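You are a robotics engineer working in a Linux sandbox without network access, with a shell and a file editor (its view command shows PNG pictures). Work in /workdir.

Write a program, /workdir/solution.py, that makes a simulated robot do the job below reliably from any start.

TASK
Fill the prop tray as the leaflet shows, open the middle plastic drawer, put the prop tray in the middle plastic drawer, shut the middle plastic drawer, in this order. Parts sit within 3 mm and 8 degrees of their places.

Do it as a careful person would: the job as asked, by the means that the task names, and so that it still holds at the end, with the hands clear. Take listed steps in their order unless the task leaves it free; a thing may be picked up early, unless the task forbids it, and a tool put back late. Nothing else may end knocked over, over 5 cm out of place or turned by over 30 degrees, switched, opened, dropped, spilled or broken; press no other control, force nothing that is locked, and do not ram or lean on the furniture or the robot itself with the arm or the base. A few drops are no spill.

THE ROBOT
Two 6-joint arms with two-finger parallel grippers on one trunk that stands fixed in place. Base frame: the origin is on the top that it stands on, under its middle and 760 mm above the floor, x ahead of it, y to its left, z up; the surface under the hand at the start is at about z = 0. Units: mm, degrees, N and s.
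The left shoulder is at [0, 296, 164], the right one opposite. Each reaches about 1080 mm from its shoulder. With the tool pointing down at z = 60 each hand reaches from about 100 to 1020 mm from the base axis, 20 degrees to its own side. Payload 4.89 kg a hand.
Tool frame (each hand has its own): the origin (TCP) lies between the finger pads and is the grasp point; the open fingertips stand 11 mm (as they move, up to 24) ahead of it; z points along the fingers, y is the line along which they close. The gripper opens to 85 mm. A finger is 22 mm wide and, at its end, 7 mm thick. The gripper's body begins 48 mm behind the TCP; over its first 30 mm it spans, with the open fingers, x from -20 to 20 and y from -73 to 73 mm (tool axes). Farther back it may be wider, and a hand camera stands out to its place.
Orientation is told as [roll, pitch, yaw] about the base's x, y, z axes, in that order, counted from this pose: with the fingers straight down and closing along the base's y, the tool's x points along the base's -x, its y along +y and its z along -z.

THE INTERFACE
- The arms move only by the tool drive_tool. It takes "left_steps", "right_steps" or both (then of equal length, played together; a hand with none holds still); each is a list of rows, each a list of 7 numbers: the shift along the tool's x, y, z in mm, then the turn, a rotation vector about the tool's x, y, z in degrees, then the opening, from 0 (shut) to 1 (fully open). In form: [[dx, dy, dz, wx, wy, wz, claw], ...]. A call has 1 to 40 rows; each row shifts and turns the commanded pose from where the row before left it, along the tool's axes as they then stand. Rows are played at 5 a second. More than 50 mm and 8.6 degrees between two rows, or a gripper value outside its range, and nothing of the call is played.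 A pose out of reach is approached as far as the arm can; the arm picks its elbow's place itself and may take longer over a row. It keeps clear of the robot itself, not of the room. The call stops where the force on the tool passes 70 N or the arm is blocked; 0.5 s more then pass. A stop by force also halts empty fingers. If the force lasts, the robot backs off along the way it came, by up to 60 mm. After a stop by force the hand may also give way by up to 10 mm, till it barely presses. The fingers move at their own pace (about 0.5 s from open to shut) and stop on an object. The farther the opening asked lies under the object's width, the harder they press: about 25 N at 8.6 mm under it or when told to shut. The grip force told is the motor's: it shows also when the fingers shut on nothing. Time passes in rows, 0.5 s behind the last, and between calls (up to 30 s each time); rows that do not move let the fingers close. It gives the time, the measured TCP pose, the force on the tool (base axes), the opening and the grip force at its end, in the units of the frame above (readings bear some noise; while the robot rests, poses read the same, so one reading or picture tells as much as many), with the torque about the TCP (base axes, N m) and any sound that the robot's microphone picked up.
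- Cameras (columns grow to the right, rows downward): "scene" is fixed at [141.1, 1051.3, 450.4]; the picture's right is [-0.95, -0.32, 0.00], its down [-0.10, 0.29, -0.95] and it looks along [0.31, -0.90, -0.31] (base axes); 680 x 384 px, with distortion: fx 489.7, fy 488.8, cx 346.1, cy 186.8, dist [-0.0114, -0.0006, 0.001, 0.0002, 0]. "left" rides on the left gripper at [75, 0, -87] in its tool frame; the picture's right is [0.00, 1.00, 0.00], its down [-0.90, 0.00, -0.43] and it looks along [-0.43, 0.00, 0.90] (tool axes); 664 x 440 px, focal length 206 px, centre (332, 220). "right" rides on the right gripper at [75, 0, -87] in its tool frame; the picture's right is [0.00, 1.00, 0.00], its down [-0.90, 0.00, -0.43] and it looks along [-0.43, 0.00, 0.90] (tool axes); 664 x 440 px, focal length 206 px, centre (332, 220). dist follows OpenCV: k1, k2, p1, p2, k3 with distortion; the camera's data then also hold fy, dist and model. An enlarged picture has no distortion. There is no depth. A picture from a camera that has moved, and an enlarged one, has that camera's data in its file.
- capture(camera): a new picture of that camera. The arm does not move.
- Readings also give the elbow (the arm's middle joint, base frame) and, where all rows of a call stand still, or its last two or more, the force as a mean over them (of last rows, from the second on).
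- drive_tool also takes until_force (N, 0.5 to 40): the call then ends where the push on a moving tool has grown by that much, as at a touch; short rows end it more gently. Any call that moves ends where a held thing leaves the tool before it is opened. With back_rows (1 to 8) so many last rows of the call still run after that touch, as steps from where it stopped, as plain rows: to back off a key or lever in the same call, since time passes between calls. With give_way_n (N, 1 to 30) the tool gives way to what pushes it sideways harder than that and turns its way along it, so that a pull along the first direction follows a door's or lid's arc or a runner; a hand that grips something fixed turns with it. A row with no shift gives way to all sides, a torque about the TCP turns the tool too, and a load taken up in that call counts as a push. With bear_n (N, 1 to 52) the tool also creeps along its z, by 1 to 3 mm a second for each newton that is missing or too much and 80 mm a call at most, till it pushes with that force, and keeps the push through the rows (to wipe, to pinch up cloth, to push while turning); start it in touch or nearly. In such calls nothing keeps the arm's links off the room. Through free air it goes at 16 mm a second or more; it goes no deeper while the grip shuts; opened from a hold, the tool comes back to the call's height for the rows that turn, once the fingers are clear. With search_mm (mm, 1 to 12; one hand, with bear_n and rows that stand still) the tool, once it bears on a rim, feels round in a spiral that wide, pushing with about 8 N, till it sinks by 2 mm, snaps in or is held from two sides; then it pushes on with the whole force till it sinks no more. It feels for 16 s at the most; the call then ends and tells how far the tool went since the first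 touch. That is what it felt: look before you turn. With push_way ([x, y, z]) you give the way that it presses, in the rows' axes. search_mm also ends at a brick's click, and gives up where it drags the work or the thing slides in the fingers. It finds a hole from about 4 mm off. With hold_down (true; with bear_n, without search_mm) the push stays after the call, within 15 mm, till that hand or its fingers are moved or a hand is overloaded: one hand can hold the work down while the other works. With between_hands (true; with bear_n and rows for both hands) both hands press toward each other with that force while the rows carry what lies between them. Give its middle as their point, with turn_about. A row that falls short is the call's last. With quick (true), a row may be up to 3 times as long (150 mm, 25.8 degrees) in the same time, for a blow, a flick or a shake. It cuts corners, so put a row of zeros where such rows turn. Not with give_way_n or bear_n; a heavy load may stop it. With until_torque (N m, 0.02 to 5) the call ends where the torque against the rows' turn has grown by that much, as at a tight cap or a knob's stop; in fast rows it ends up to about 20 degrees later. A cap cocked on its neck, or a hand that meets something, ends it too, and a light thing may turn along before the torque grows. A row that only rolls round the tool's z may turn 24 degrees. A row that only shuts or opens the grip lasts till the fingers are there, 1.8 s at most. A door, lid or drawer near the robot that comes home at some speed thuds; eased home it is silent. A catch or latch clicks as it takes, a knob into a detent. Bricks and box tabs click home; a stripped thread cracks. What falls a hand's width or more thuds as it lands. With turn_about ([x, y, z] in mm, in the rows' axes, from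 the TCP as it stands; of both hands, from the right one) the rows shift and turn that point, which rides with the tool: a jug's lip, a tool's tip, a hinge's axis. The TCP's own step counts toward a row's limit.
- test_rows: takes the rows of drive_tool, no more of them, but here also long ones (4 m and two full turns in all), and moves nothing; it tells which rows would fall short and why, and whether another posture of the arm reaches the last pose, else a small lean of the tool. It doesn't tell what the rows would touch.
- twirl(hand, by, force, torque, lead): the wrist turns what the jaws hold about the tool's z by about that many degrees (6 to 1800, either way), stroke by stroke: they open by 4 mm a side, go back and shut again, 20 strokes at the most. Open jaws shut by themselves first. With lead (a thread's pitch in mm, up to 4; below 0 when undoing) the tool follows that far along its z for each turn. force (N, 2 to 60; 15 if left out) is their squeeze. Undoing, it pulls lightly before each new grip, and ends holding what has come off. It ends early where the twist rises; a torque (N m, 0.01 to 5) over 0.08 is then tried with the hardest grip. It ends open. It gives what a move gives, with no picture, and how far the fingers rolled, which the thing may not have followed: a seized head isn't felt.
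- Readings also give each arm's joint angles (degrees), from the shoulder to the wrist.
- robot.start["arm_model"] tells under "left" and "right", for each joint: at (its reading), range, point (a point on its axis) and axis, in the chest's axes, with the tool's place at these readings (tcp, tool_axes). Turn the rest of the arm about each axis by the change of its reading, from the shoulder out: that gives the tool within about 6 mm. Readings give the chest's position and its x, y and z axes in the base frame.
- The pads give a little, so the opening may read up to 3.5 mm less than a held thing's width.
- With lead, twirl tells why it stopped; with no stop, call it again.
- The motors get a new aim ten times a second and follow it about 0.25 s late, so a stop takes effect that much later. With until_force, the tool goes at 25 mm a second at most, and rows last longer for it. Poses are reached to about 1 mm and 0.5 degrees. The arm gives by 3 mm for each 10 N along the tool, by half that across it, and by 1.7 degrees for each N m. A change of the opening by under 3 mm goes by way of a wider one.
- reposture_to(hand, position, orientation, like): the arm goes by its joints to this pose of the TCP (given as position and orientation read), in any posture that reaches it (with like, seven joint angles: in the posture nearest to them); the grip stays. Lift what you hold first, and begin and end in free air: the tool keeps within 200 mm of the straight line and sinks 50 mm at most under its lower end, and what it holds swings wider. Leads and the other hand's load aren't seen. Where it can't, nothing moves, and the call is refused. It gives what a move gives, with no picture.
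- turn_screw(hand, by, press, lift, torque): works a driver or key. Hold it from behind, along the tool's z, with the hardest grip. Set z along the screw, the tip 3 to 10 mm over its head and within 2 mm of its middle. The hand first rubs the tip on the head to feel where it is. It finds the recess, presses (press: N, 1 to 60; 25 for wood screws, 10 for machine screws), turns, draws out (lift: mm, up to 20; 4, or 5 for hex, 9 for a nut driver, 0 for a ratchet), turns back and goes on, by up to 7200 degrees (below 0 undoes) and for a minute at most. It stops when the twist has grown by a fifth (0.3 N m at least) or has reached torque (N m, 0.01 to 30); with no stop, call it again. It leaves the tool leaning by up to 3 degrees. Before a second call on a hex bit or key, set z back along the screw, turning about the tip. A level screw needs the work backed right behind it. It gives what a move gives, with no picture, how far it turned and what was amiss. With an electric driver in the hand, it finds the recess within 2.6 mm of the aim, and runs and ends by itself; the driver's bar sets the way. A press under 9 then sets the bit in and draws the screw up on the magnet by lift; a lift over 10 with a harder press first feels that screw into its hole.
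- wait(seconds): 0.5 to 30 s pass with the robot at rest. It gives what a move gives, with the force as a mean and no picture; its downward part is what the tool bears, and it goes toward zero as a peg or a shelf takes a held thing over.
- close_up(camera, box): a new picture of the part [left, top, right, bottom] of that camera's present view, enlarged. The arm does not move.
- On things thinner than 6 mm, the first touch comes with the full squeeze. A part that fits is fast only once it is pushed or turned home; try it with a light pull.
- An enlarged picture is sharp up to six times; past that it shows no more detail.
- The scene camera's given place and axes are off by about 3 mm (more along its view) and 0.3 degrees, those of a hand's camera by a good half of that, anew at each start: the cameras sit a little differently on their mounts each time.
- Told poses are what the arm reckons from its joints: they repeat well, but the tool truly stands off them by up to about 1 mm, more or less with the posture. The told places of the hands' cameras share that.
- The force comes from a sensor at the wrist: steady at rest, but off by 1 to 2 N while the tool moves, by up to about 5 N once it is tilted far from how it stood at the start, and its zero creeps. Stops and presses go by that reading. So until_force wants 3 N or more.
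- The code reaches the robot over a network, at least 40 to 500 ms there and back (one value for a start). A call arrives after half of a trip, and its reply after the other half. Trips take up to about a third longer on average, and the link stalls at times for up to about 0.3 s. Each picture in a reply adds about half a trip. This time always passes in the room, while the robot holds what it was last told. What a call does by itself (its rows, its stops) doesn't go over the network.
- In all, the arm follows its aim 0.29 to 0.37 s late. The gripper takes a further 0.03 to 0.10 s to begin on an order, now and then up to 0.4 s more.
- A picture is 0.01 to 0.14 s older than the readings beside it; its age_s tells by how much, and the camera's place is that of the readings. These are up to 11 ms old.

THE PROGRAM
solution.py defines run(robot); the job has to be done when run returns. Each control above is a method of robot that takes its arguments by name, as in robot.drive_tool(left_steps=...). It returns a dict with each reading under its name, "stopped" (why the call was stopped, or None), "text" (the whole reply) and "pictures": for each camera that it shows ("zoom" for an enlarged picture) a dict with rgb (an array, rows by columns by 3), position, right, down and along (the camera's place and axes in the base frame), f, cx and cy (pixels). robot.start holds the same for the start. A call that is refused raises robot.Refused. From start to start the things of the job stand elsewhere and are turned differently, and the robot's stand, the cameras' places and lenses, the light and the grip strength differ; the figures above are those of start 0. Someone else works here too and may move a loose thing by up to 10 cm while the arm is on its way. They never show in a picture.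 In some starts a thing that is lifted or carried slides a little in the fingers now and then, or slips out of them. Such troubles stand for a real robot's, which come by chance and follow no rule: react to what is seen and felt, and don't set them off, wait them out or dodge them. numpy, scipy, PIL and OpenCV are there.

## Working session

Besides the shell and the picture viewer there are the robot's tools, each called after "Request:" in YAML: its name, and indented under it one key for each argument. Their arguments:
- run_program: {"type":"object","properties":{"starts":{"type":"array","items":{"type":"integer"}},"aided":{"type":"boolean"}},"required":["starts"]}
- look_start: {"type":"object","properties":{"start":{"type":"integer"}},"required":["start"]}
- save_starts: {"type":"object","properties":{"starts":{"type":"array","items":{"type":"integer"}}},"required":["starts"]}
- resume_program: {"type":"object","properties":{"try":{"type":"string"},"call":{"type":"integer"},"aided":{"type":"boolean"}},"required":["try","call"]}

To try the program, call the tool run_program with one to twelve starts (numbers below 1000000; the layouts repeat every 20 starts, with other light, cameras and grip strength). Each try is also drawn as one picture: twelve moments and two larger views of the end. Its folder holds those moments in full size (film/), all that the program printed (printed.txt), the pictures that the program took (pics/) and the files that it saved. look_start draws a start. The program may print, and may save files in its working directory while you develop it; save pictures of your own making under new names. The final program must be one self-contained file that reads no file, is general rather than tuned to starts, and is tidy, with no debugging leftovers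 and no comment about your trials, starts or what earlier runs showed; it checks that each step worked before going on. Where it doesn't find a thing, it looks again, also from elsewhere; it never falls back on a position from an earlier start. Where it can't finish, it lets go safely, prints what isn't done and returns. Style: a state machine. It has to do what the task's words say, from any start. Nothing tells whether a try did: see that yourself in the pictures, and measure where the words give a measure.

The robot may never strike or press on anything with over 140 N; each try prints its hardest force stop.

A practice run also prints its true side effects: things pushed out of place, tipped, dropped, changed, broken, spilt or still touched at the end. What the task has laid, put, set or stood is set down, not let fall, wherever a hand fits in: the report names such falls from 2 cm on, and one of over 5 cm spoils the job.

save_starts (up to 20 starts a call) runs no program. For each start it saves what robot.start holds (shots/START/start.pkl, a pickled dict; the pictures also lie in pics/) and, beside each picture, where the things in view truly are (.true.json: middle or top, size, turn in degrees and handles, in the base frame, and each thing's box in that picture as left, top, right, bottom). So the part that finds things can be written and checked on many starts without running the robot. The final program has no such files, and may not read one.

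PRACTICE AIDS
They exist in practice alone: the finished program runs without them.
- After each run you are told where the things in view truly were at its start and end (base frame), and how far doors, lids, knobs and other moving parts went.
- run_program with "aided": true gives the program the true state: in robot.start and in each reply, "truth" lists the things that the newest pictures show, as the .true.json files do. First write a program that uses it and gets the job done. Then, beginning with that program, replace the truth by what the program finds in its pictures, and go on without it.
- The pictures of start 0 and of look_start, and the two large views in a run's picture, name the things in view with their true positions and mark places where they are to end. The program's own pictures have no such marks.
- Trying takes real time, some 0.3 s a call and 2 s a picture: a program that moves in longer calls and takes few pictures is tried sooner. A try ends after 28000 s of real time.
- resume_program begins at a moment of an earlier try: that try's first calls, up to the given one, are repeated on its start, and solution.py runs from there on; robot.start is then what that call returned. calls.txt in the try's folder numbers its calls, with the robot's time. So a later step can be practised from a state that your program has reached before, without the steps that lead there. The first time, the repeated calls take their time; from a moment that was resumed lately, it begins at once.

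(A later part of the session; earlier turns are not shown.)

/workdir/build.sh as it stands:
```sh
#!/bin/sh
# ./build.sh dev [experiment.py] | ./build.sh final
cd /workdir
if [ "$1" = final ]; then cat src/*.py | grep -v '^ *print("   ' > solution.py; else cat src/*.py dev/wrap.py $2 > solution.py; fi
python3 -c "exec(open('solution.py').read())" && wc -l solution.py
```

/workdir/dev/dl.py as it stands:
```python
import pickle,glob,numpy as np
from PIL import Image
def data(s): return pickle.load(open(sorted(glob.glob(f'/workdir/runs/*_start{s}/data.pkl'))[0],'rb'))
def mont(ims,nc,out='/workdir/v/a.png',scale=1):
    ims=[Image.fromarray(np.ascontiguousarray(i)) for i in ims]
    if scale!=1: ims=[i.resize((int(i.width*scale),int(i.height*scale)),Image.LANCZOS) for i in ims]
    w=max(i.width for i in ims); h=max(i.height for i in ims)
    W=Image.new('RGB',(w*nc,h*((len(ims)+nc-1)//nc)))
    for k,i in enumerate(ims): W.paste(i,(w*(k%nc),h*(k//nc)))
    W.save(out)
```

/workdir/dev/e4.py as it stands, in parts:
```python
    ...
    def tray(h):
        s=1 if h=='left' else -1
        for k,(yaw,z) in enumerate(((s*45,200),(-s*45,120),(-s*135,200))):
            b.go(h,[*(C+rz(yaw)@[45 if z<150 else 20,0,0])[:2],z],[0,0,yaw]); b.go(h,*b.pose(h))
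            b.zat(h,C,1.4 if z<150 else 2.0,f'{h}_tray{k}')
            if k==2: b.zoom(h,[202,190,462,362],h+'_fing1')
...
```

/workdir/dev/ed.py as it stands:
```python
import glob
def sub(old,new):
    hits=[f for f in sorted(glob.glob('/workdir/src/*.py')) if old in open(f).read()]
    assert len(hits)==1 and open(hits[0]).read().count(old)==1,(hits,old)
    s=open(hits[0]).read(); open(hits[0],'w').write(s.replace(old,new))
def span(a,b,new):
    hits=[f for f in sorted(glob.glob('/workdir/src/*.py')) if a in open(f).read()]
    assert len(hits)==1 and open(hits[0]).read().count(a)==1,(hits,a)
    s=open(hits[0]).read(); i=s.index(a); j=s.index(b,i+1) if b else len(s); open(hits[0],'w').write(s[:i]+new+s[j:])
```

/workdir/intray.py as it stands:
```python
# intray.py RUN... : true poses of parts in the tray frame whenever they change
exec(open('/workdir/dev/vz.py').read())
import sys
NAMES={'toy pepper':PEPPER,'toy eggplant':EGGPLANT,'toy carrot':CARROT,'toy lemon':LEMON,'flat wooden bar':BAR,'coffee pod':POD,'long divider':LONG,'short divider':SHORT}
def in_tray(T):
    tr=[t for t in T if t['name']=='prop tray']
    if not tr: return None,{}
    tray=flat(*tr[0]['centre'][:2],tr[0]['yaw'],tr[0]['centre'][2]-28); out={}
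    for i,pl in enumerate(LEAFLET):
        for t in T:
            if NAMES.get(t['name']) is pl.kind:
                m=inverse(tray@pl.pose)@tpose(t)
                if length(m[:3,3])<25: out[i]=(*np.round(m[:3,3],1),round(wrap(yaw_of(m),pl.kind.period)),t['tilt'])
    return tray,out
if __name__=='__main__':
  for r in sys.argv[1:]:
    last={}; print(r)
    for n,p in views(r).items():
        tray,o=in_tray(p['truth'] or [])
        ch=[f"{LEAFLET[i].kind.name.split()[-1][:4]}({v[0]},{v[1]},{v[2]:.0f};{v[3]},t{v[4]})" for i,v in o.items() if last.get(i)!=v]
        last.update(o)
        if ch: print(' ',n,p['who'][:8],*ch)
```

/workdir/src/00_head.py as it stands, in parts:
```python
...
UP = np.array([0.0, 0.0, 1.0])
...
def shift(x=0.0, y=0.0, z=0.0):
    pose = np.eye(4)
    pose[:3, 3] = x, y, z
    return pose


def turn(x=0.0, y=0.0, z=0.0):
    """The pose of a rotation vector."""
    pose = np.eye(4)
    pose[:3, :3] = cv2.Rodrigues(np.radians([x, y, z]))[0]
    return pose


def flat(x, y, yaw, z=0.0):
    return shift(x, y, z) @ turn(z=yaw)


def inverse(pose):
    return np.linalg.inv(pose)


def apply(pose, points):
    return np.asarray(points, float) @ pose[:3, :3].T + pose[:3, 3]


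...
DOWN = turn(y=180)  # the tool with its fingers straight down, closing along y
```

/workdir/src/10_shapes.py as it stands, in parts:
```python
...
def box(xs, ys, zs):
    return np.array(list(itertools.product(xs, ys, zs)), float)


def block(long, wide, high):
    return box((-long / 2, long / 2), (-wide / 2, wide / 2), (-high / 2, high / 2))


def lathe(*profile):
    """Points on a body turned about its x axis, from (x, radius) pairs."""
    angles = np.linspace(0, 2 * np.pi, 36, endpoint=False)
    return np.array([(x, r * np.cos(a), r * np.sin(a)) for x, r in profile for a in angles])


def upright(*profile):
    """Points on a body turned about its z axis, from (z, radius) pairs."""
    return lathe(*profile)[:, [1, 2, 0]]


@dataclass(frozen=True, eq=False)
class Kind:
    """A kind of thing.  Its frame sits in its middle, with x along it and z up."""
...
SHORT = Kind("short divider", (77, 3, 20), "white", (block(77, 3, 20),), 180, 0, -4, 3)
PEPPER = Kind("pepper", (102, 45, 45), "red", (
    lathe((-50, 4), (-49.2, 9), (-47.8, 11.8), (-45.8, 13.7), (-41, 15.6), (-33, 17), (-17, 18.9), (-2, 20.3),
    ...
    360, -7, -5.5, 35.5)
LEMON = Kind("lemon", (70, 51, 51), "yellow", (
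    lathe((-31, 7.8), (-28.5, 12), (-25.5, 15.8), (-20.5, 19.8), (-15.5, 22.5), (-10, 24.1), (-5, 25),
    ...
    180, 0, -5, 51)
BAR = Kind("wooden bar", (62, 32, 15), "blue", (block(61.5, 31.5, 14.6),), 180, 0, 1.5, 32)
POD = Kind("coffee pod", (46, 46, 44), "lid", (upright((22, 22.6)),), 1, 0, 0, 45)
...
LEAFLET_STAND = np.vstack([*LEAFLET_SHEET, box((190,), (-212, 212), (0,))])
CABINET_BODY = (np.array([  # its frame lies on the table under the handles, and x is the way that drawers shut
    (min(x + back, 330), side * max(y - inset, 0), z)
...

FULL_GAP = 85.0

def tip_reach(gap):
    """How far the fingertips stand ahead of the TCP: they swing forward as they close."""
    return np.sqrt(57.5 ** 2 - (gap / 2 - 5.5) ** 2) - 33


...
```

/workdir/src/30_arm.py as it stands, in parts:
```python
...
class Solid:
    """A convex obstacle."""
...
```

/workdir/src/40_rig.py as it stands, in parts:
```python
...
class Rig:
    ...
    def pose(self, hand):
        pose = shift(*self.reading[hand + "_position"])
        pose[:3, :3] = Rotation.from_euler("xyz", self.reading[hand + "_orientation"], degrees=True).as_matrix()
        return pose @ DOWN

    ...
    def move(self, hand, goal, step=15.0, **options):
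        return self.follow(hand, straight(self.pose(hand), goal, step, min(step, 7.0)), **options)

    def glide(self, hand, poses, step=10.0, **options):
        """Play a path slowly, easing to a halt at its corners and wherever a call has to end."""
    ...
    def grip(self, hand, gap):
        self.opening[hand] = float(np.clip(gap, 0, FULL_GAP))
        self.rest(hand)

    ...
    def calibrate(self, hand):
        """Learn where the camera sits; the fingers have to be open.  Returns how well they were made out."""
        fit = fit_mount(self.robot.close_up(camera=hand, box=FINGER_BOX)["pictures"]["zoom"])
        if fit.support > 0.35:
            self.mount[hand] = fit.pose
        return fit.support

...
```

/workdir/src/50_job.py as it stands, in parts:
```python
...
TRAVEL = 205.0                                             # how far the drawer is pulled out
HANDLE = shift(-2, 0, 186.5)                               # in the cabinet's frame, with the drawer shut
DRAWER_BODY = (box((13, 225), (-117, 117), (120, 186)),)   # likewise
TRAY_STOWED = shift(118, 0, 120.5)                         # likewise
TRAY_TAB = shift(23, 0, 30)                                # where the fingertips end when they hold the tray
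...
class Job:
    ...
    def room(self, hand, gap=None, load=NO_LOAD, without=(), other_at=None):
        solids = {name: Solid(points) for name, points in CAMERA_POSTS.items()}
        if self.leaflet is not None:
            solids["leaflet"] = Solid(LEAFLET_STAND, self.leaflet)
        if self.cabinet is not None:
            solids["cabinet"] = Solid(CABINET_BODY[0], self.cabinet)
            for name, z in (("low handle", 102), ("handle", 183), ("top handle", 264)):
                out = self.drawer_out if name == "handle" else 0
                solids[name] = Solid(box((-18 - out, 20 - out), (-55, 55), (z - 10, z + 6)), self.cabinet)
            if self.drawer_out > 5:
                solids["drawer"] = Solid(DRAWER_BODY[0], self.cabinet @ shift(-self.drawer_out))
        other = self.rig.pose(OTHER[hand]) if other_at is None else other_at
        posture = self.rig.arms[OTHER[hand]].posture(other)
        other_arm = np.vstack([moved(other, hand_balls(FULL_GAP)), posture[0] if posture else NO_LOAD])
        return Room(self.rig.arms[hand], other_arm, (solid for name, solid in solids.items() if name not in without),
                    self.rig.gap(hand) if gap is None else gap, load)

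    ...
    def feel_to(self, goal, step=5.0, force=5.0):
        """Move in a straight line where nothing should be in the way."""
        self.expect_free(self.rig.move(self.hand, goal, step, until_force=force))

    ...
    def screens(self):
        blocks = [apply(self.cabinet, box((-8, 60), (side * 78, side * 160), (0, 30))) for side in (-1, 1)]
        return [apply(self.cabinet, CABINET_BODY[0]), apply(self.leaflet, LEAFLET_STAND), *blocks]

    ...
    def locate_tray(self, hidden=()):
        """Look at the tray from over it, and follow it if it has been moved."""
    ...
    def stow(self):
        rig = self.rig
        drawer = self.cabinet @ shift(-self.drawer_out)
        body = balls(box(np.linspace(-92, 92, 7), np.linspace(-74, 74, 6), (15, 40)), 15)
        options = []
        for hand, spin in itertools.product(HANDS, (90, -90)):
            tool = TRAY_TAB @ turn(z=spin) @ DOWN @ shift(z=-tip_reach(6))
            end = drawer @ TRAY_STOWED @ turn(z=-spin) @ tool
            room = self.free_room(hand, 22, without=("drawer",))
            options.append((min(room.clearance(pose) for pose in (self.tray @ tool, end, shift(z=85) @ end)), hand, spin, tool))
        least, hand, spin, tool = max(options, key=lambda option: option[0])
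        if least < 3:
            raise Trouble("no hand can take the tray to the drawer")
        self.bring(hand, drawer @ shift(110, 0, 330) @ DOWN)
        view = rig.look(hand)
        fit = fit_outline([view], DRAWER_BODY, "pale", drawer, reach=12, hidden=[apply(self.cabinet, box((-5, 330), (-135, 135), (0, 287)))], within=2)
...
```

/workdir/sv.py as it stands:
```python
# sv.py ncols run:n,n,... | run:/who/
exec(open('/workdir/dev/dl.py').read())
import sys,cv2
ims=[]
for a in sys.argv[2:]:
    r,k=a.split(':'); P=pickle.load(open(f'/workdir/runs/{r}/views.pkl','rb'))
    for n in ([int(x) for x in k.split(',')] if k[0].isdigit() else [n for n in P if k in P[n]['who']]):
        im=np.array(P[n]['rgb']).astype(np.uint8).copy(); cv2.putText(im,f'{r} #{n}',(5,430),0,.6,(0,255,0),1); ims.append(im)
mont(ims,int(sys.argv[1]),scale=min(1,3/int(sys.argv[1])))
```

View /workdir/v/a.png

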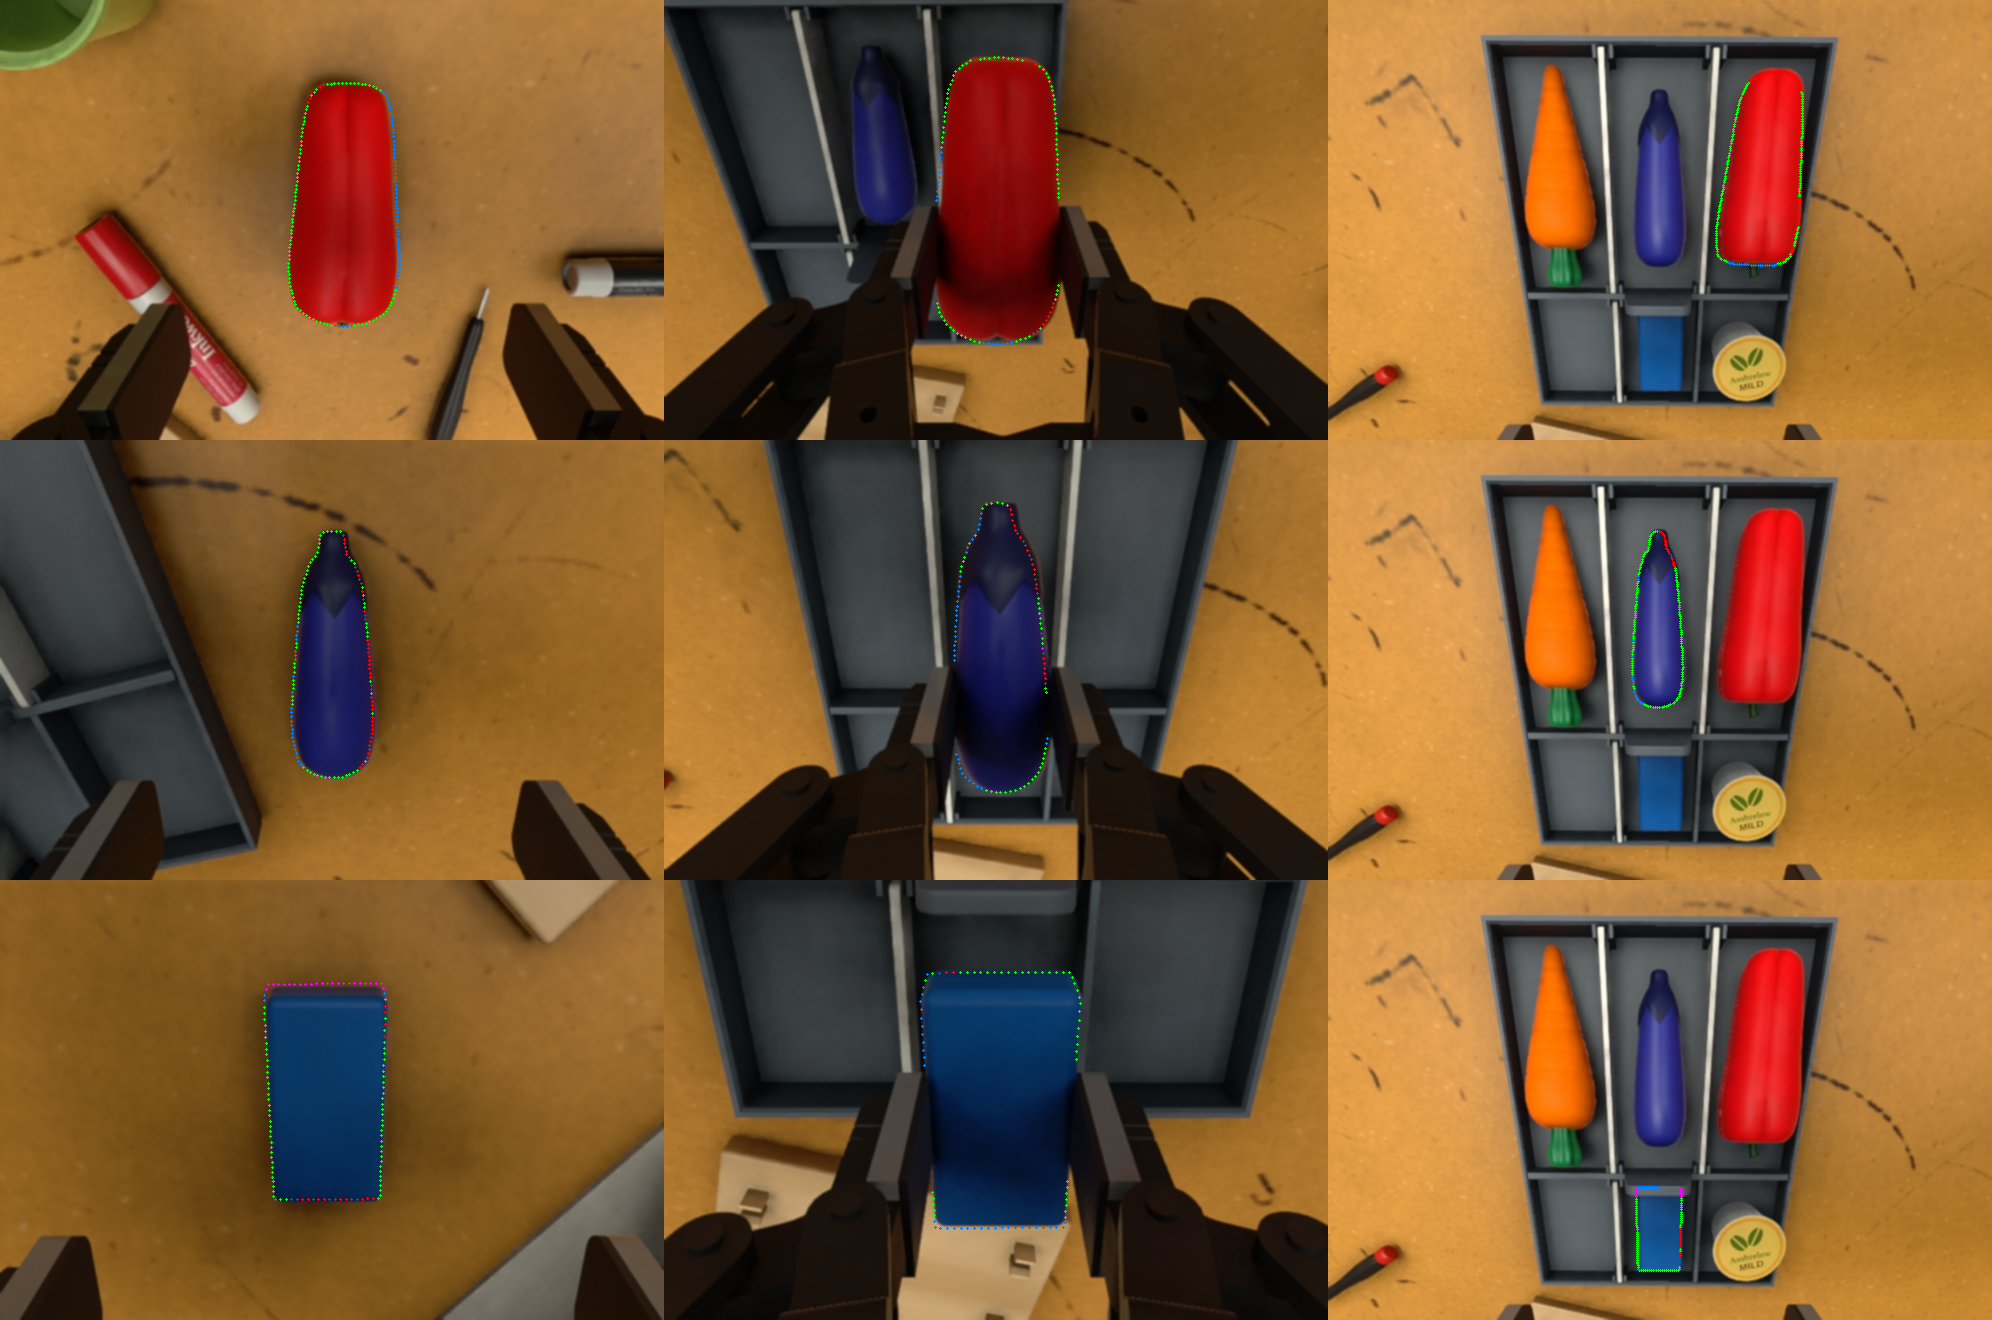

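```bash
cd /workdir && cat > /tmp/e.py <<'EOF'
exec(open('/workdir/dev/ed.py').read())
span('def lathe(*profile):','def upright','''def lathe(*profile):
    """Points on a body turned about its x axis, from (x, radius) pairs."""
    angles = np.linspace(0, 2 * np.pi, 36, endpoint=False)
    return np.array([(x, r * np.cos(a), r * np.sin(a)) for x, r in profile for a in angles])


def lying(pitch, *hulls):
    """A tapered body as it lies: its axis rises toward the thick end."""
    return tuple(apply(shift(20) @ turn(y=-pitch) @ shift(-20), hull) for hull in hulls)


''')
span('PEPPER = Kind(','LEMON = Kind(','''PEPPER = Kind("pepper", (102, 45, 45), "red", lying(
    4.8, lathe((-50.5, 4), (-49.7, 9), (-48.3, 11.8), (-46.3, 13.7), (-41, 15.8), (-33, 17.2), (-17, 18.9),
               (-2, 20.3), (14, 22.5), (21.5, 23.1), (29, 22.8), (37, 21), (39.5, 18.8), (41.5, 14))),
    360, 6, -3.5, 42.6)
EGGPLANT = Kind("eggplant", (91, 32, 31), "violet", lying(
    4.1, lathe((-38, 5), (-35, 7.5), (-28, 10.2), (-14, 12.2), (0, 13.7), (21, 15.5), (28, 15.4), (35, 14.4),
               (38.2, 13.8), (40.7, 12.1), (42.7, 9.8), (44.2, 5.8), (45.2, 1)),
    lathe((-45.3, 2.5), (-44, 3.8), (-38, 5))),
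    360, 16, -2.5, 31.3)
CARROT = Kind("carrot", (114, 40, 40), "carrot", lying(
    12.7, lathe((-59.3, 0.6), (-58.3, 2.2), (-56.8, 3.2), (-54.8, 4.1), (-28, 11), (-9, 15.6), (0, 17.7),
                (9, 19.2), (19, 20), (24, 19.1), (28, 17.8), (32, 14), (34, 10)),
    lathe((34, 6), (40, 7), (50, 10.2), (54, 9.5), (57, 5))),
    360, 16, -3, 40)
''')
sub('(block(61.5, 31.5, 14.6),), 180, 0, 1.5, 32)','''(
    np.vstack([block(61.8, 31.8, 10), block(60.3, 30.3, 13.4), block(57, 27, 15)]),), 180, 0, 2.5, 32)''')
span('CABINET_BODY = (np.array([','FULL_GAP =','''CABINET_SHELL = np.array([  # its frame lies on the table under the handles, and x is the way that drawers shut
    (min(x + back, 329), side * max(y - inset, 0), z)
    for x, y in ((16.1, 0), (17.5, 62), (21.8, 124.5), (25.5, 133.2), (34, 137), (317, 137), (329, 124.5))
    for z, back, inset in ((28.6, -1.7, 3.2), (281.8, 0, 0), (287.7, 3.2, 3.2)) for side in (-1, 1)])
LOW_HANDLE, HANDLE, TOP_HANDLE = (np.array([
    (21 - (26 - inset) * np.cos(a), (54 - inset) * np.sin(a), top - drop)
    for a in np.radians(range(-90, 91, 10)) for inset, drop in ((0, 10), (3, 0))]) for top in (105, 186, 267))
CABINET_BODY = (CABINET_SHELL, LOW_HANDLE, HANDLE, TOP_HANDLE)
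DRAWER_RIM = np.array([(x, side * y, 184) for x, y in ((17.9, 108.4), (21.3, 116.3), (29.2, 119.7), (260, 119.7))
                       for side in (-1, 1)])

''')
sub('''HANDLE = shift(-2, 0, 186.5)                               # in the cabinet's frame, with the drawer shut
DRAWER_BODY = (box((13, 225), (-117, 117), (120, 186)),)   # likewise
''','''PULL_POINT = shift(4.8, 0, 183.3)                          # in the cabinet's frame, with the drawer shut
PUSH_POINT = shift(18, 0, 142)                             # likewise
''')
span('            solids["cabinet"] = Solid(CABINET_BODY[0]','        other = self.rig.pose','''            drawer = self.cabinet @ shift(-self.drawer_out)
            solids.update(cabinet=Solid(CABINET_SHELL, self.cabinet), handle=Solid(HANDLE, drawer),
                          low_handle=Solid(LOW_HANDLE, self.cabinet), top_handle=Solid(TOP_HANDLE, self.cabinet))
            if self.drawer_out > 5:
                solids["drawer"] = Solid(np.vstack([DRAWER_RIM, DRAWER_RIM - 66 * UP]), drawer)
''')
sub('return [apply(self.cabinet, CABINET_BODY[0]),','return [apply(self.cabinet, CABINET_SHELL),')
EOF
python3 /tmp/e.py
cat > dev/e11.py <<'EOF'
def _state(job,tag,hand='right'):
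    T=job.rig.robot.capture(camera=hand)['truth']
    tr=[t for t in T if t['name']=='prop tray'][0]; tray=flat(*tr['centre'][:2],tr['yaw'],tr['centre'][2]-28)
    o=[]
    for t in [t for t in T if 'centre' in t]:
        m=inverse(tray)@flat(*t['centre'][:2],t.get('yaw',0),t['centre'][2])
        if abs(m[0,3])<106 and abs(m[1,3])<88 and abs(m[2,3])<50 and t['name'][4:] in('lemon','carrot','eggplant'): o.append(f"{t['name'].split()[-1][:4]}({m[1,3]:.1f})")
    print(tag,tr['tilt'],*o); return tray
def experiment(job):
    rig=job.rig; hand='right'; job.hand=hand
    job.tray=_state(job,'start'); rig.calibrate(hand); job.locate_tray()
    tool = TRAY_TAB @ turn(z=90) @ DOWN @ shift(z=-tip_reach(6))
    rig.opening[hand]=20; rig.move(hand, shift(z=40) @ job.tray @ tool, 6); job.feel_to(job.tray@tool); _state(job,'down')
    rig.grip(hand,0); _state(job,'grip')
    rig.glide(hand, [shift(z=20) @ rig.pose(hand)], 4); _state(job,'lift')
    rig.glide(hand, [shift(z=100) @ rig.pose(hand)], 10); _state(job,'lift2')
    for step in (4,6,8,10,12,15):
        for k in range(2):
            rig.glide(hand,[shift(*job.tray[:3,1]*(-1)**k*150)@rig.pose(hand)],step); _state(job,f'y{step}')
        rig.glide(hand,[rig.pose(hand)@turn(z=30*(-1)**(step//2))],step); _state(job,f'rot{step}')
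EOF
./build.sh dev dev/e11.py
```

```text
1514 solution.py
```

Request:
resume_program:
  try: "012_start7"
  call: 336
  aided: true

```text
start 7: the program ran to its end; ended at 756 s after 50 calls; force stops 0; side effects: prop tray is still touched; picture: runs/013_start7/film.png
truly, at the start (base frame, mm): prop tray middle [313.0, 56.0, 28.0], turned 16.0 degrees; long divider middle [480.0, 65.0, 22.0], turned -90.0 degrees; long divider middle [525.0, 65.0, 22.0], turned -90.0 degrees; short divider middle [570.0, 65.0, 22.0], turned -90.0 degrees; toy carrot middle [330.0, -389.0, 20.0], turned -48.0 degrees; toy eggplant middle [249.0, -205.0, 16.0], turned 171.0 degrees; toy pepper middle [603.0, -158.0, 22.0], turned 144.0 degrees; toy lemon middle [321.0, -528.0, 25.0], turned 107.0 degrees; flat wooden bar middle [658.0, 125.0, 8.0], turned 45.0 degrees; coffee pod middle [497.0, -488.0, 22.0], turned 30.0 degrees; toy carrot middle [413.0, 462.0, 20.0], turned -176.0 degrees; toy eggplant middle [305.0, 203.0, 16.0], turned 1.0 degrees; toy lemon middle [297.0, 401.0, 25.0], turned -75.0 degrees; coffee pod middle [483.0, 391.0, 22.0], turned -165.0 degrees; middle plastic drawer middle [810.0, -465.0, 136.0], slid to 0.0 (shut 0.0, open 210.0); middle plastic drawer inside top [792.0, -421.0, 122.0], turned -157.0 degrees
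truly, at the end (base frame, mm): prop tray middle [310.0, 50.0, 128.0], turned 17.0 degrees; long divider middle [279.0, 10.0, 115.0], turned -163.0 degrees; long divider middle [262.0, 65.0, 112.0], turned -163.0 degrees; short divider middle [380.0, 42.0, 117.0], turned -163.0 degrees; toy carrot middle [284.0, -10.0, 125.0], turned 17.0 degrees; toy eggplant middle [249.0, -205.0, 16.0], turned 171.0 degrees; toy pepper middle [252.0, 94.0, 124.0], turned 16.0 degrees; toy lemon middle [321.0, -528.0, 25.0], turned 107.0 degrees; flat wooden bar middle [372.0, 70.0, 113.0], turned 17.0 degrees; coffee pod middle [497.0, -488.0, 22.0], turned 30.0 degrees; toy carrot middle [413.0, 462.0, 20.0], turned -176.0 degrees; toy eggplant middle [267.0, 48.0, 118.0], turned 18.0 degrees; toy lemon middle [386.0, 17.0, 133.0], turned -163.0 degrees; coffee pod middle [354.0, 124.0, 125.0], turned 120.0 degrees; middle plastic drawer middle [729.0, -278.0, 136.0], slid to 202.4 (shut 0.0, open 210.0); middle plastic drawer inside top [710.0, -234.0, 122.0], turned -157.0 degrees
truly, parts that move: middle plastic drawer slides from 0 (shut) to 210 (open) mm: 0 at the start, 0 to 202.4 on the way, 202.4 at the end
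start 0 carr(-56.8) eggp(0.2) lemo(-57.8)
down 0 carr(-56.8) eggp(0.2) lemo(-57.8)
grip 0 carr(-56.6) eggp(0.5) lemo(-57.5)
lift 0 carr(-56.8) eggp(1.1) lemo(-57.8)
lift2 0 carr(-57.5) eggp(0.4) lemo(-56.6)
y4 2 carr(-56.8) eggp(0.0) lemo(-53.0)
y4 2 carr(-57.3) eggp(-0.1) lemo(-55.0)
rot4 2 carr(-56.7) eggp(0.7) lemo(-53.1)
y6 6 carr(-57.7) eggp(-0.0) lemo(-53.3)
y6 2 carr(-56.7) eggp(-0.0) lemo(-54.0)
rot6 2 carr(-57.3) eggp(0.9) lemo(-54.1)
y8 3 carr(-48.3) eggp(11.8) lemo(-53.9)
y8 2 carr(-48.8) eggp(11.6) lemo(-54.1)
rot8 2 carr(-48.7) eggp(10.0) lemo(-54.3)
y10 7 carr(-49.7) eggp(10.2) lemo(-54.3)
y10 2 carr(-49.9) eggp(9.7) lemo(-54.3)
rot10 2 carr(-50.1) eggp(10.4) lemo(-54.1)
y12 4 carr(-49.4) eggp(10.4) lemo(-53.5)
y12 2 carr(-48.8) eggp(10.7) lemo(-54.1)
rot12 2 carr(-48.5) eggp(10.0) lemo(-53.8)
y15 6 carr(-49.5) eggp(11.2) lemo(-53.1)
y15 2 carr(-49.7) eggp(10.7) lemo(-54.0)
rot15 2 carr(-49.8) eggp(10.7) lemo(-53.8)
```

```bash
cd /workdir && cut -c1-200 runs/013_start7/log.txt | sed -n 8,50p; python3 sv.py 3 013_start7:13,17,23
```

```text
#6 pic experiment/_state
down 0 carr(-56.8) eggp(0.2) lemo(-57.8)
#7 649.2 experiment/grip r n2  [330.9, 66.2, 54.8] [0.0, -0.2, 105.5] F [-0.7, -0.2, 0.7] T [-0.03, -0.02, 0.04] gap 6.1 33.0 
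#8 pic experiment/_state ('prop tray', [309.0, 59.0, 28.0], 16.0, 0)
grip 0 carr(-56.6) eggp(0.5) lemo(-57.5)
#9 651.9 experiment/glide r n8  [330.2, 65.5, 74.6] [-0.1, -0.2, 105.5] F [-0.2, 0.1, -3.2] T [-0.02, -0.06, 0.01] gap 6.1 32.5 
#10 pic experiment/_state ('prop tray', [308.0, 58.0, 48.0], 16.0, 0) ('long divider', [277.0, 20.0, 34.0], -164.0, 0) ('long divider', [262.0, 75.0, 34.0], -164.0, 0) ('short divider', [378.0, 49.0, 
lift 0 carr(-56.8) eggp(1.1) lemo(-57.8)
#11 655.5 experiment/glide r n13  [330.1, 65.5, 174.3] [-0.1, -0.2, 105.5] F [-0.3, 0.3, -3.4] T [-0.04, -0.05, 0.01] gap 6.1 33.1 
#12 pic experiment/_state ('prop tray', [308.0, 58.0, 147.0], 15.0, 0) ('long divider', [277.0, 20.0, 133.0], -165.0, 0) ('long divider', [262.0, 75.0, 133.0], -165.0, 0) ('short divider', [378.0, 49.
lift2 0 carr(-57.5) eggp(0.4) lemo(-56.6)
#13 661.0 experiment/glide r n22  [310.3, 137.3, 174.4] [-0.1, -0.2, 105.5] F [-0.3, -0.2, -2.9] T [0.04, -0.07, 0.01] gap 6.1 32.5 
#14 666.2 experiment/glide r n22  [294.0, 206.4, 174.1] [-0.8, 0.8, 107.0] F [10.7, -9.0, -3.1] T [-0.26, -0.46, 0.94] gap 9.6 34.0 
#15 pic experiment/_state ('prop tray', [275.0, 194.0, 147.0], 26.0, 2) ('long divider', [251.0, 150.0, 133.0], -154.0, 2) ('long divider', [226.0, 201.0, 131.0], -154.0, 2) ('short divider', [345.0, 
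y4 2 carr(-56.8) eggp(0.0) lemo(-53.0)
#16 671.7 experiment/glide r n22  [308.4, 137.4, 172.8] [-0.1, -0.2, 105.5] F [-0.3, 0.3, -2.8] T [-0.03, -0.07, 0.02] gap 6.1 34.0 
#17 676.9 experiment/glide r n22  [334.4, 62.0, 173.6] [-0.8, 0.8, 107.0] F [-0.3, 0.3, -3.2] T [-0.04, -0.06, 0.02] gap 6.1 33.3 
#18 pic experiment/_state ('prop tray', [313.0, 53.0, 146.0], 17.0, 2) ('long divider', [283.0, 13.0, 133.0], -163.0, 2) ('long divider', [267.0, 67.0, 131.0], -163.0, 2) ('short divider', [383.0, 44.
y4 2 carr(-57.3) eggp(-0.1) lemo(-55.0)
#19 684.6 experiment/glide r n33  [334.3, 62.1, 173.4] [-1.3, 0.5, 77.3] F [-0.1, 0.1, -3.1] T [-0.05, -0.04, 0.03] gap 6.1 32.9 
#20 pic experiment/_state ('prop tray', [312.0, 64.0, 146.0], -13.0, 2) ('long divider', [266.0, 45.0, 132.0], 167.0, 2) ('long divider', [279.0, 100.0, 130.0], 167.0, 2) ('short divider', [369.0, 22.
rot4 2 carr(-56.7) eggp(0.7) lemo(-53.1)
#21 691.3 experiment/glide r n28  [301.0, 203.5, 172.9] [-3.1, 1.3, 77.0] F [13.6, -11.3, -5.0] T [-0.63, -0.9, 0.12] gap 6.7 33.9 
#22 pic experiment/_state ('prop tray', [280.0, 205.0, 144.0], -13.0, 6) ('long divider', [236.0, 185.0, 127.0], 167.0, 6) ('long divider', [248.0, 241.0, 124.0], 167.0, 6) ('short divider', [338.0, 1
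y6 6 carr(-57.7) eggp(-0.0) lemo(-53.3)
#23 698.0 experiment/glide r n28  [336.9, 62.4, 168.3] [-1.1, 0.3, 77.0] F [-0.3, 0.6, -2.9] T [-0.12, -0.08, 0.03] gap 6.1 33.2 
#24 pic experiment/_state ('prop tray', [314.0, 65.0, 141.0], -13.0, 2) ('long divider', [269.0, 45.0, 126.0], 167.0, 2) ('long divider', [282.0, 101.0, 125.0], 167.0, 2) ('short divider', [371.0, 23.
y6 2 carr(-56.7) eggp(-0.0) lemo(-54.0)
#25 703.7 experiment/glide r n23  [336.5, 61.9, 169.1] [-0.9, 0.7, 106.8] F [-0.4, 0.0, -3.2] T [0.0, -0.08, 0.02] gap 6.1 33.4 
#26 pic experiment/_state ('prop tray', [315.0, 53.0, 142.0], 17.0, 2) ('long divider', [285.0, 13.0, 128.0], -163.0, 2) ('long divider', [269.0, 68.0, 126.0], -163.0, 2) ('short divider', [386.0, 45.
rot6 2 carr(-57.3) eggp(0.9) lemo(-54.1)
#27 709.2 experiment/glide r n22  [298.7, 204.2, 168.0] [-1.4, 1.7, 108.2] F [7.6, -7.5, -3.4] T [-0.29, -0.41, 0.88] gap 7.7 33.8 
#28 pic experiment/_state ('prop tray', [279.0, 192.0, 140.0], 23.0, 3) ('long divider', [253.0, 150.0, 127.0], -157.0, 7) ('long divider', [231.0, 203.0, 124.0], -157.0, 6) ('short divider', [350.0, 
y8 3 carr(-48.3) eggp(11.8) lemo(-53.9)
#29 714.7 experiment/glide r n22  [333.0, 60.7, 167.2] [-0.9, 0.7, 106.8] F [-0.3, 0.4, -2.8] T [-0.05, -0.08, 0.03] gap 6.1 33.2 
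#30 pic experiment/_state ('prop tray', [312.0, 51.0, 139.0], 17.0, 2) ('long divider', [282.0, 12.0, 126.0], -163.0, 6) ('long divider', [266.0, 66.0, 124.0], -163.0, 5) ('short divider', [382.0, 42.
y8 2 carr(-48.8) eggp(11.6) lemo(-54.1)
#31 719.4 experiment/glide r n18  [333.1, 60.6, 166.2] [-1.3, 0.3, 77.1] F [-0.3, 0.1, -3.2] T [-0.05, -0.07, 0.02] gap 6.1 33.2 
#32 pic experiment/_state ('prop tray', [311.0, 63.0, 138.0], -13.0, 2) ('long divider', [265.0, 44.0, 124.0], 167.0, 6) ('long divider', [278.0, 99.0, 123.0], 167.0, 2) ('short divider', [367.0, 21.0
rot8 2 carr(-48.7) eggp(10.0) lemo(-54.3)
#33 724.1 experiment/glide r n18  [296.0, 202.4, 165.4] [-3.1, 1.2, 76.9] F [10.7, -8.8, -5.9] T [-0.65, -0.86, 0.09] gap 6.7 33.6 
#34 pic experiment/_state ('prop tray', [275.0, 204.0, 136.0], -13.0, 7) ('long divider', [230.0, 184.0, 119.0], 167.0, 7) ('long divider', [243.0, 239.0, 116.0], 167.0, 7) ('short divider', [332.0, 1
y10 7 carr(-49.7) eggp(10.2) lemo(-54.3)Traceback (most recent call last):
  File "/workdir/sv.py", line 8, in <module>
    im=np.array(P[n]['rgb']).astype(np.uint8).copy(); cv2.putText(im,f'{r} #{n}',(5,430),0,.6,(0,255,0),1); ims.append(im)
                ~^^^
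KeyError: 13
```

```bash
cd /workdir && sed -i 's/rig.glide(hand, \[shift(z=100) @ rig.pose(hand)\], 10); _state(job,.lift2.)/rig.glide(hand, [shift(z=100) @ rig.pose(hand)], 10); rig.glide(hand,[shift(x=90) @ rig.pose(hand)],6); _state(job,"lift2")/; s/(-1)\*\*k\*150/(-1)**k*-130/' dev/e11.py && ./build.sh dev dev/e11.py
```

```text
1514 solution.py
```

Request:
resume_program:
  try: "012_start7"
  call: 336
  aided: true

```text
start 7: the program ran to its end; ended at 752 s after 49 calls; force stops 0; side effects: prop tray is still touched; picture: runs/014_start7/film.png
truly, at the start (base frame, mm): prop tray middle [313.0, 56.0, 28.0], turned 16.0 degrees; long divider middle [480.0, 65.0, 22.0], turned -90.0 degrees; long divider middle [525.0, 65.0, 22.0], turned -90.0 degrees; short divider middle [570.0, 65.0, 22.0], turned -90.0 degrees; toy carrot middle [330.0, -389.0, 20.0], turned -48.0 degrees; toy eggplant middle [249.0, -205.0, 16.0], turned 171.0 degrees; toy pepper middle [603.0, -158.0, 22.0], turned 144.0 degrees; toy lemon middle [321.0, -528.0, 25.0], turned 107.0 degrees; flat wooden bar middle [658.0, 125.0, 8.0], turned 45.0 degrees; coffee pod middle [497.0, -488.0, 22.0], turned 30.0 degrees; toy carrot middle [413.0, 462.0, 20.0], turned -176.0 degrees; toy eggplant middle [305.0, 203.0, 16.0], turned 1.0 degrees; toy lemon middle [297.0, 401.0, 25.0], turned -75.0 degrees; coffee pod middle [483.0, 391.0, 22.0], turned -165.0 degrees; middle plastic drawer middle [810.0, -465.0, 136.0], slid to 0.0 (shut 0.0, open 210.0); middle plastic drawer inside top [792.0, -421.0, 122.0], turned -157.0 degrees
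truly, at the end (base frame, mm): prop tray middle [398.0, 58.0, 148.0], turned 15.0 degrees; long divider middle [367.0, 20.0, 134.0], turned -165.0 degrees; long divider middle [352.0, 75.0, 134.0], turned -165.0 degrees; short divider middle [468.0, 49.0, 134.0], turned -165.0 degrees; toy carrot middle [374.0, -8.0, 144.0], turned 16.0 degrees; toy eggplant middle [249.0, -205.0, 16.0], turned 171.0 degrees; toy pepper middle [343.0, 104.0, 146.0], turned 15.0 degrees; toy lemon middle [321.0, -528.0, 25.0], turned 107.0 degrees; flat wooden bar middle [460.0, 78.0, 132.0], turned 16.0 degrees; coffee pod middle [497.0, -488.0, 22.0], turned 30.0 degrees; toy carrot middle [413.0, 462.0, 20.0], turned -176.0 degrees; toy eggplant middle [359.0, 48.0, 139.0], turned 16.0 degrees; toy lemon middle [475.0, 20.0, 150.0], turned -165.0 degrees; coffee pod middle [444.0, 131.0, 146.0], turned 119.0 degrees; middle plastic drawer middle [729.0, -278.0, 136.0], slid to 202.4 (shut 0.0, open 210.0); middle plastic drawer inside top [710.0, -234.0, 122.0], turned -157.0 degrees
truly, parts that move: middle plastic drawer slides from 0 (shut) to 210 (open) mm: 0 at the start, 0 to 202.4 on the way, 202.4 at the end
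start 0 carr(-56.8) eggp(0.2) lemo(-57.8)
down 0 carr(-56.8) eggp(0.2) lemo(-57.8)
grip 0 carr(-56.8) eggp(0.2) lemo(-57.8)
lift 0 carr(-57.5) eggp(0.5) lemo(-58.7)
lift2 0 carr(-56.6) eggp(0.5) lemo(-57.5)
y4 0 carr(-56.8) eggp(0.2) lemo(-57.8)
y4 0 carr(-56.8) eggp(1.1) lemo(-57.8)
rot4 0 carr(-56.7) eggp(1.2) lemo(-57.5)
y6 0 carr(-57.7) eggp(0.3) lemo(-58.5)
y6 0 carr(-56.7) eggp(1.2) lemo(-57.3)
rot6 0 carr(-57.3) eggp(-0.3) lemo(-57.3)
y8 0 carr(-57.3) eggp(0.4) lemo(-56.6)
y8 0 carr(-57.5) eggp(-0.5) lemo(-57.6)
rot8 0 carr(-57.0) eggp(1.0) lemo(-57.5)
y10 0 carr(-56.7) eggp(0.3) lemo(-58.5)
y10 0 carr(-56.7) eggp(0.3) lemo(-58.5)
rot10 0 carr(-57.3) eggp(0.7) lemo(-57.3)
y12 0 carr(-57.3) eggp(0.4) lemo(-56.6)
y12 0 carr(-57.3) eggp(-0.3) lemo(-57.3)
rot12 0 carr(-56.7) eggp(1.2) lemo(-57.3)
y15 0 carr(-56.7) eggp(1.2) lemo(-57.5)
y15 0 carr(-56.7) eggp(1.2) lemo(-57.3)
rot15 0 carr(-57.5) eggp(0.4) lemo(-56.6)
```

```bash
cd /workdir && python3 intray.py 012_start7 012_start3 | cut -c1-330 | awk '$1>300 || /start/'
```

```text
012_start7
  307 inspect/ lemo(-0.9,2.0,-0;0,t0)
  320 inspect/ lemo(-0.5,-0.2,-0;-1,t0)
  346 stow divi(-1.5,-1.0,1;0,t0) divi(-0.7,-0.2,0;0,t0) divi(-0.9,0.9,0;0,t0) eggp(-0.2,0.1,0;1,t0) pepp(-0.7,0.3,0;0,t0) carr(-0.7,0.3,0;0,t0) bar(-0.1,2.2,-0;1,t0) pod(-1.3,0.5,0;0,t0) lemo(-0.1,3.3,-0;0,t7)
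  354 stow divi(-0.2,-0.4,0;0,t0) divi(-0.9,0.9,0;0,t1) eggp(1.1,0.6,0;1,t0) carr(0.2,-0.1,0;0,t0) bar(1.3,2.7,0;1,t0) pod(-1.3,0.5,1;0,t0) lemo(0.3,4.2,0;0,t7)
  365 shut_dra divi(0.3,-0.6,0;0,t0) divi(0.0,0.5,0;0,t0) eggp(0.7,-0.3,0;1,t0) lemo(0.8,2.9,0;0,t7)
012_start3
  309 inspect/ lemo(-1.4,0.3,-0;0,t0)
  335 stow divi(0.9,-0.0,0;0,t0) divi(-0.4,0.7,-1;0,t0) divi(0.8,0.6,0;0,t0) eggp(0.5,-0.1,-0;2,t15) pepp(0.1,1.7,-0;0,t0) carr(0.6,0.4,-1;-1,t7) bar(-1.9,-0.2,-0;0,t0) pod(-0.9,1.3,0;0,t0) lemo(-0.1,1.4,-0;0,t0)
  343 stow divi(0.4,1.3,0;0,t0) eggp(0.5,-0.1,0;2,t15) pepp(0.1,1.7,0;0,t0) carr(0.6,0.4,0;-1,t7) bar(-1.9,-0.2,0;0,t0) pod(-0.9,1.3,1;0,t0) lemo(-0.1,1.4,0;0,t0)
  354 shut_dra divi(0.0,-0.6,0;0,t0) divi(-0.4,0.7,0;0,t0) divi(0.0,0.0,0;0,t0) eggp(-0.3,-0.6,0;2,t15) pepp(-0.7,1.2,0;0,t0) carr(-0.2,-0.2,0;-1,t7) bar(-1.3,-1.0,0;0,t0) lemo(-0.9,0.8,0;0,t0)
```

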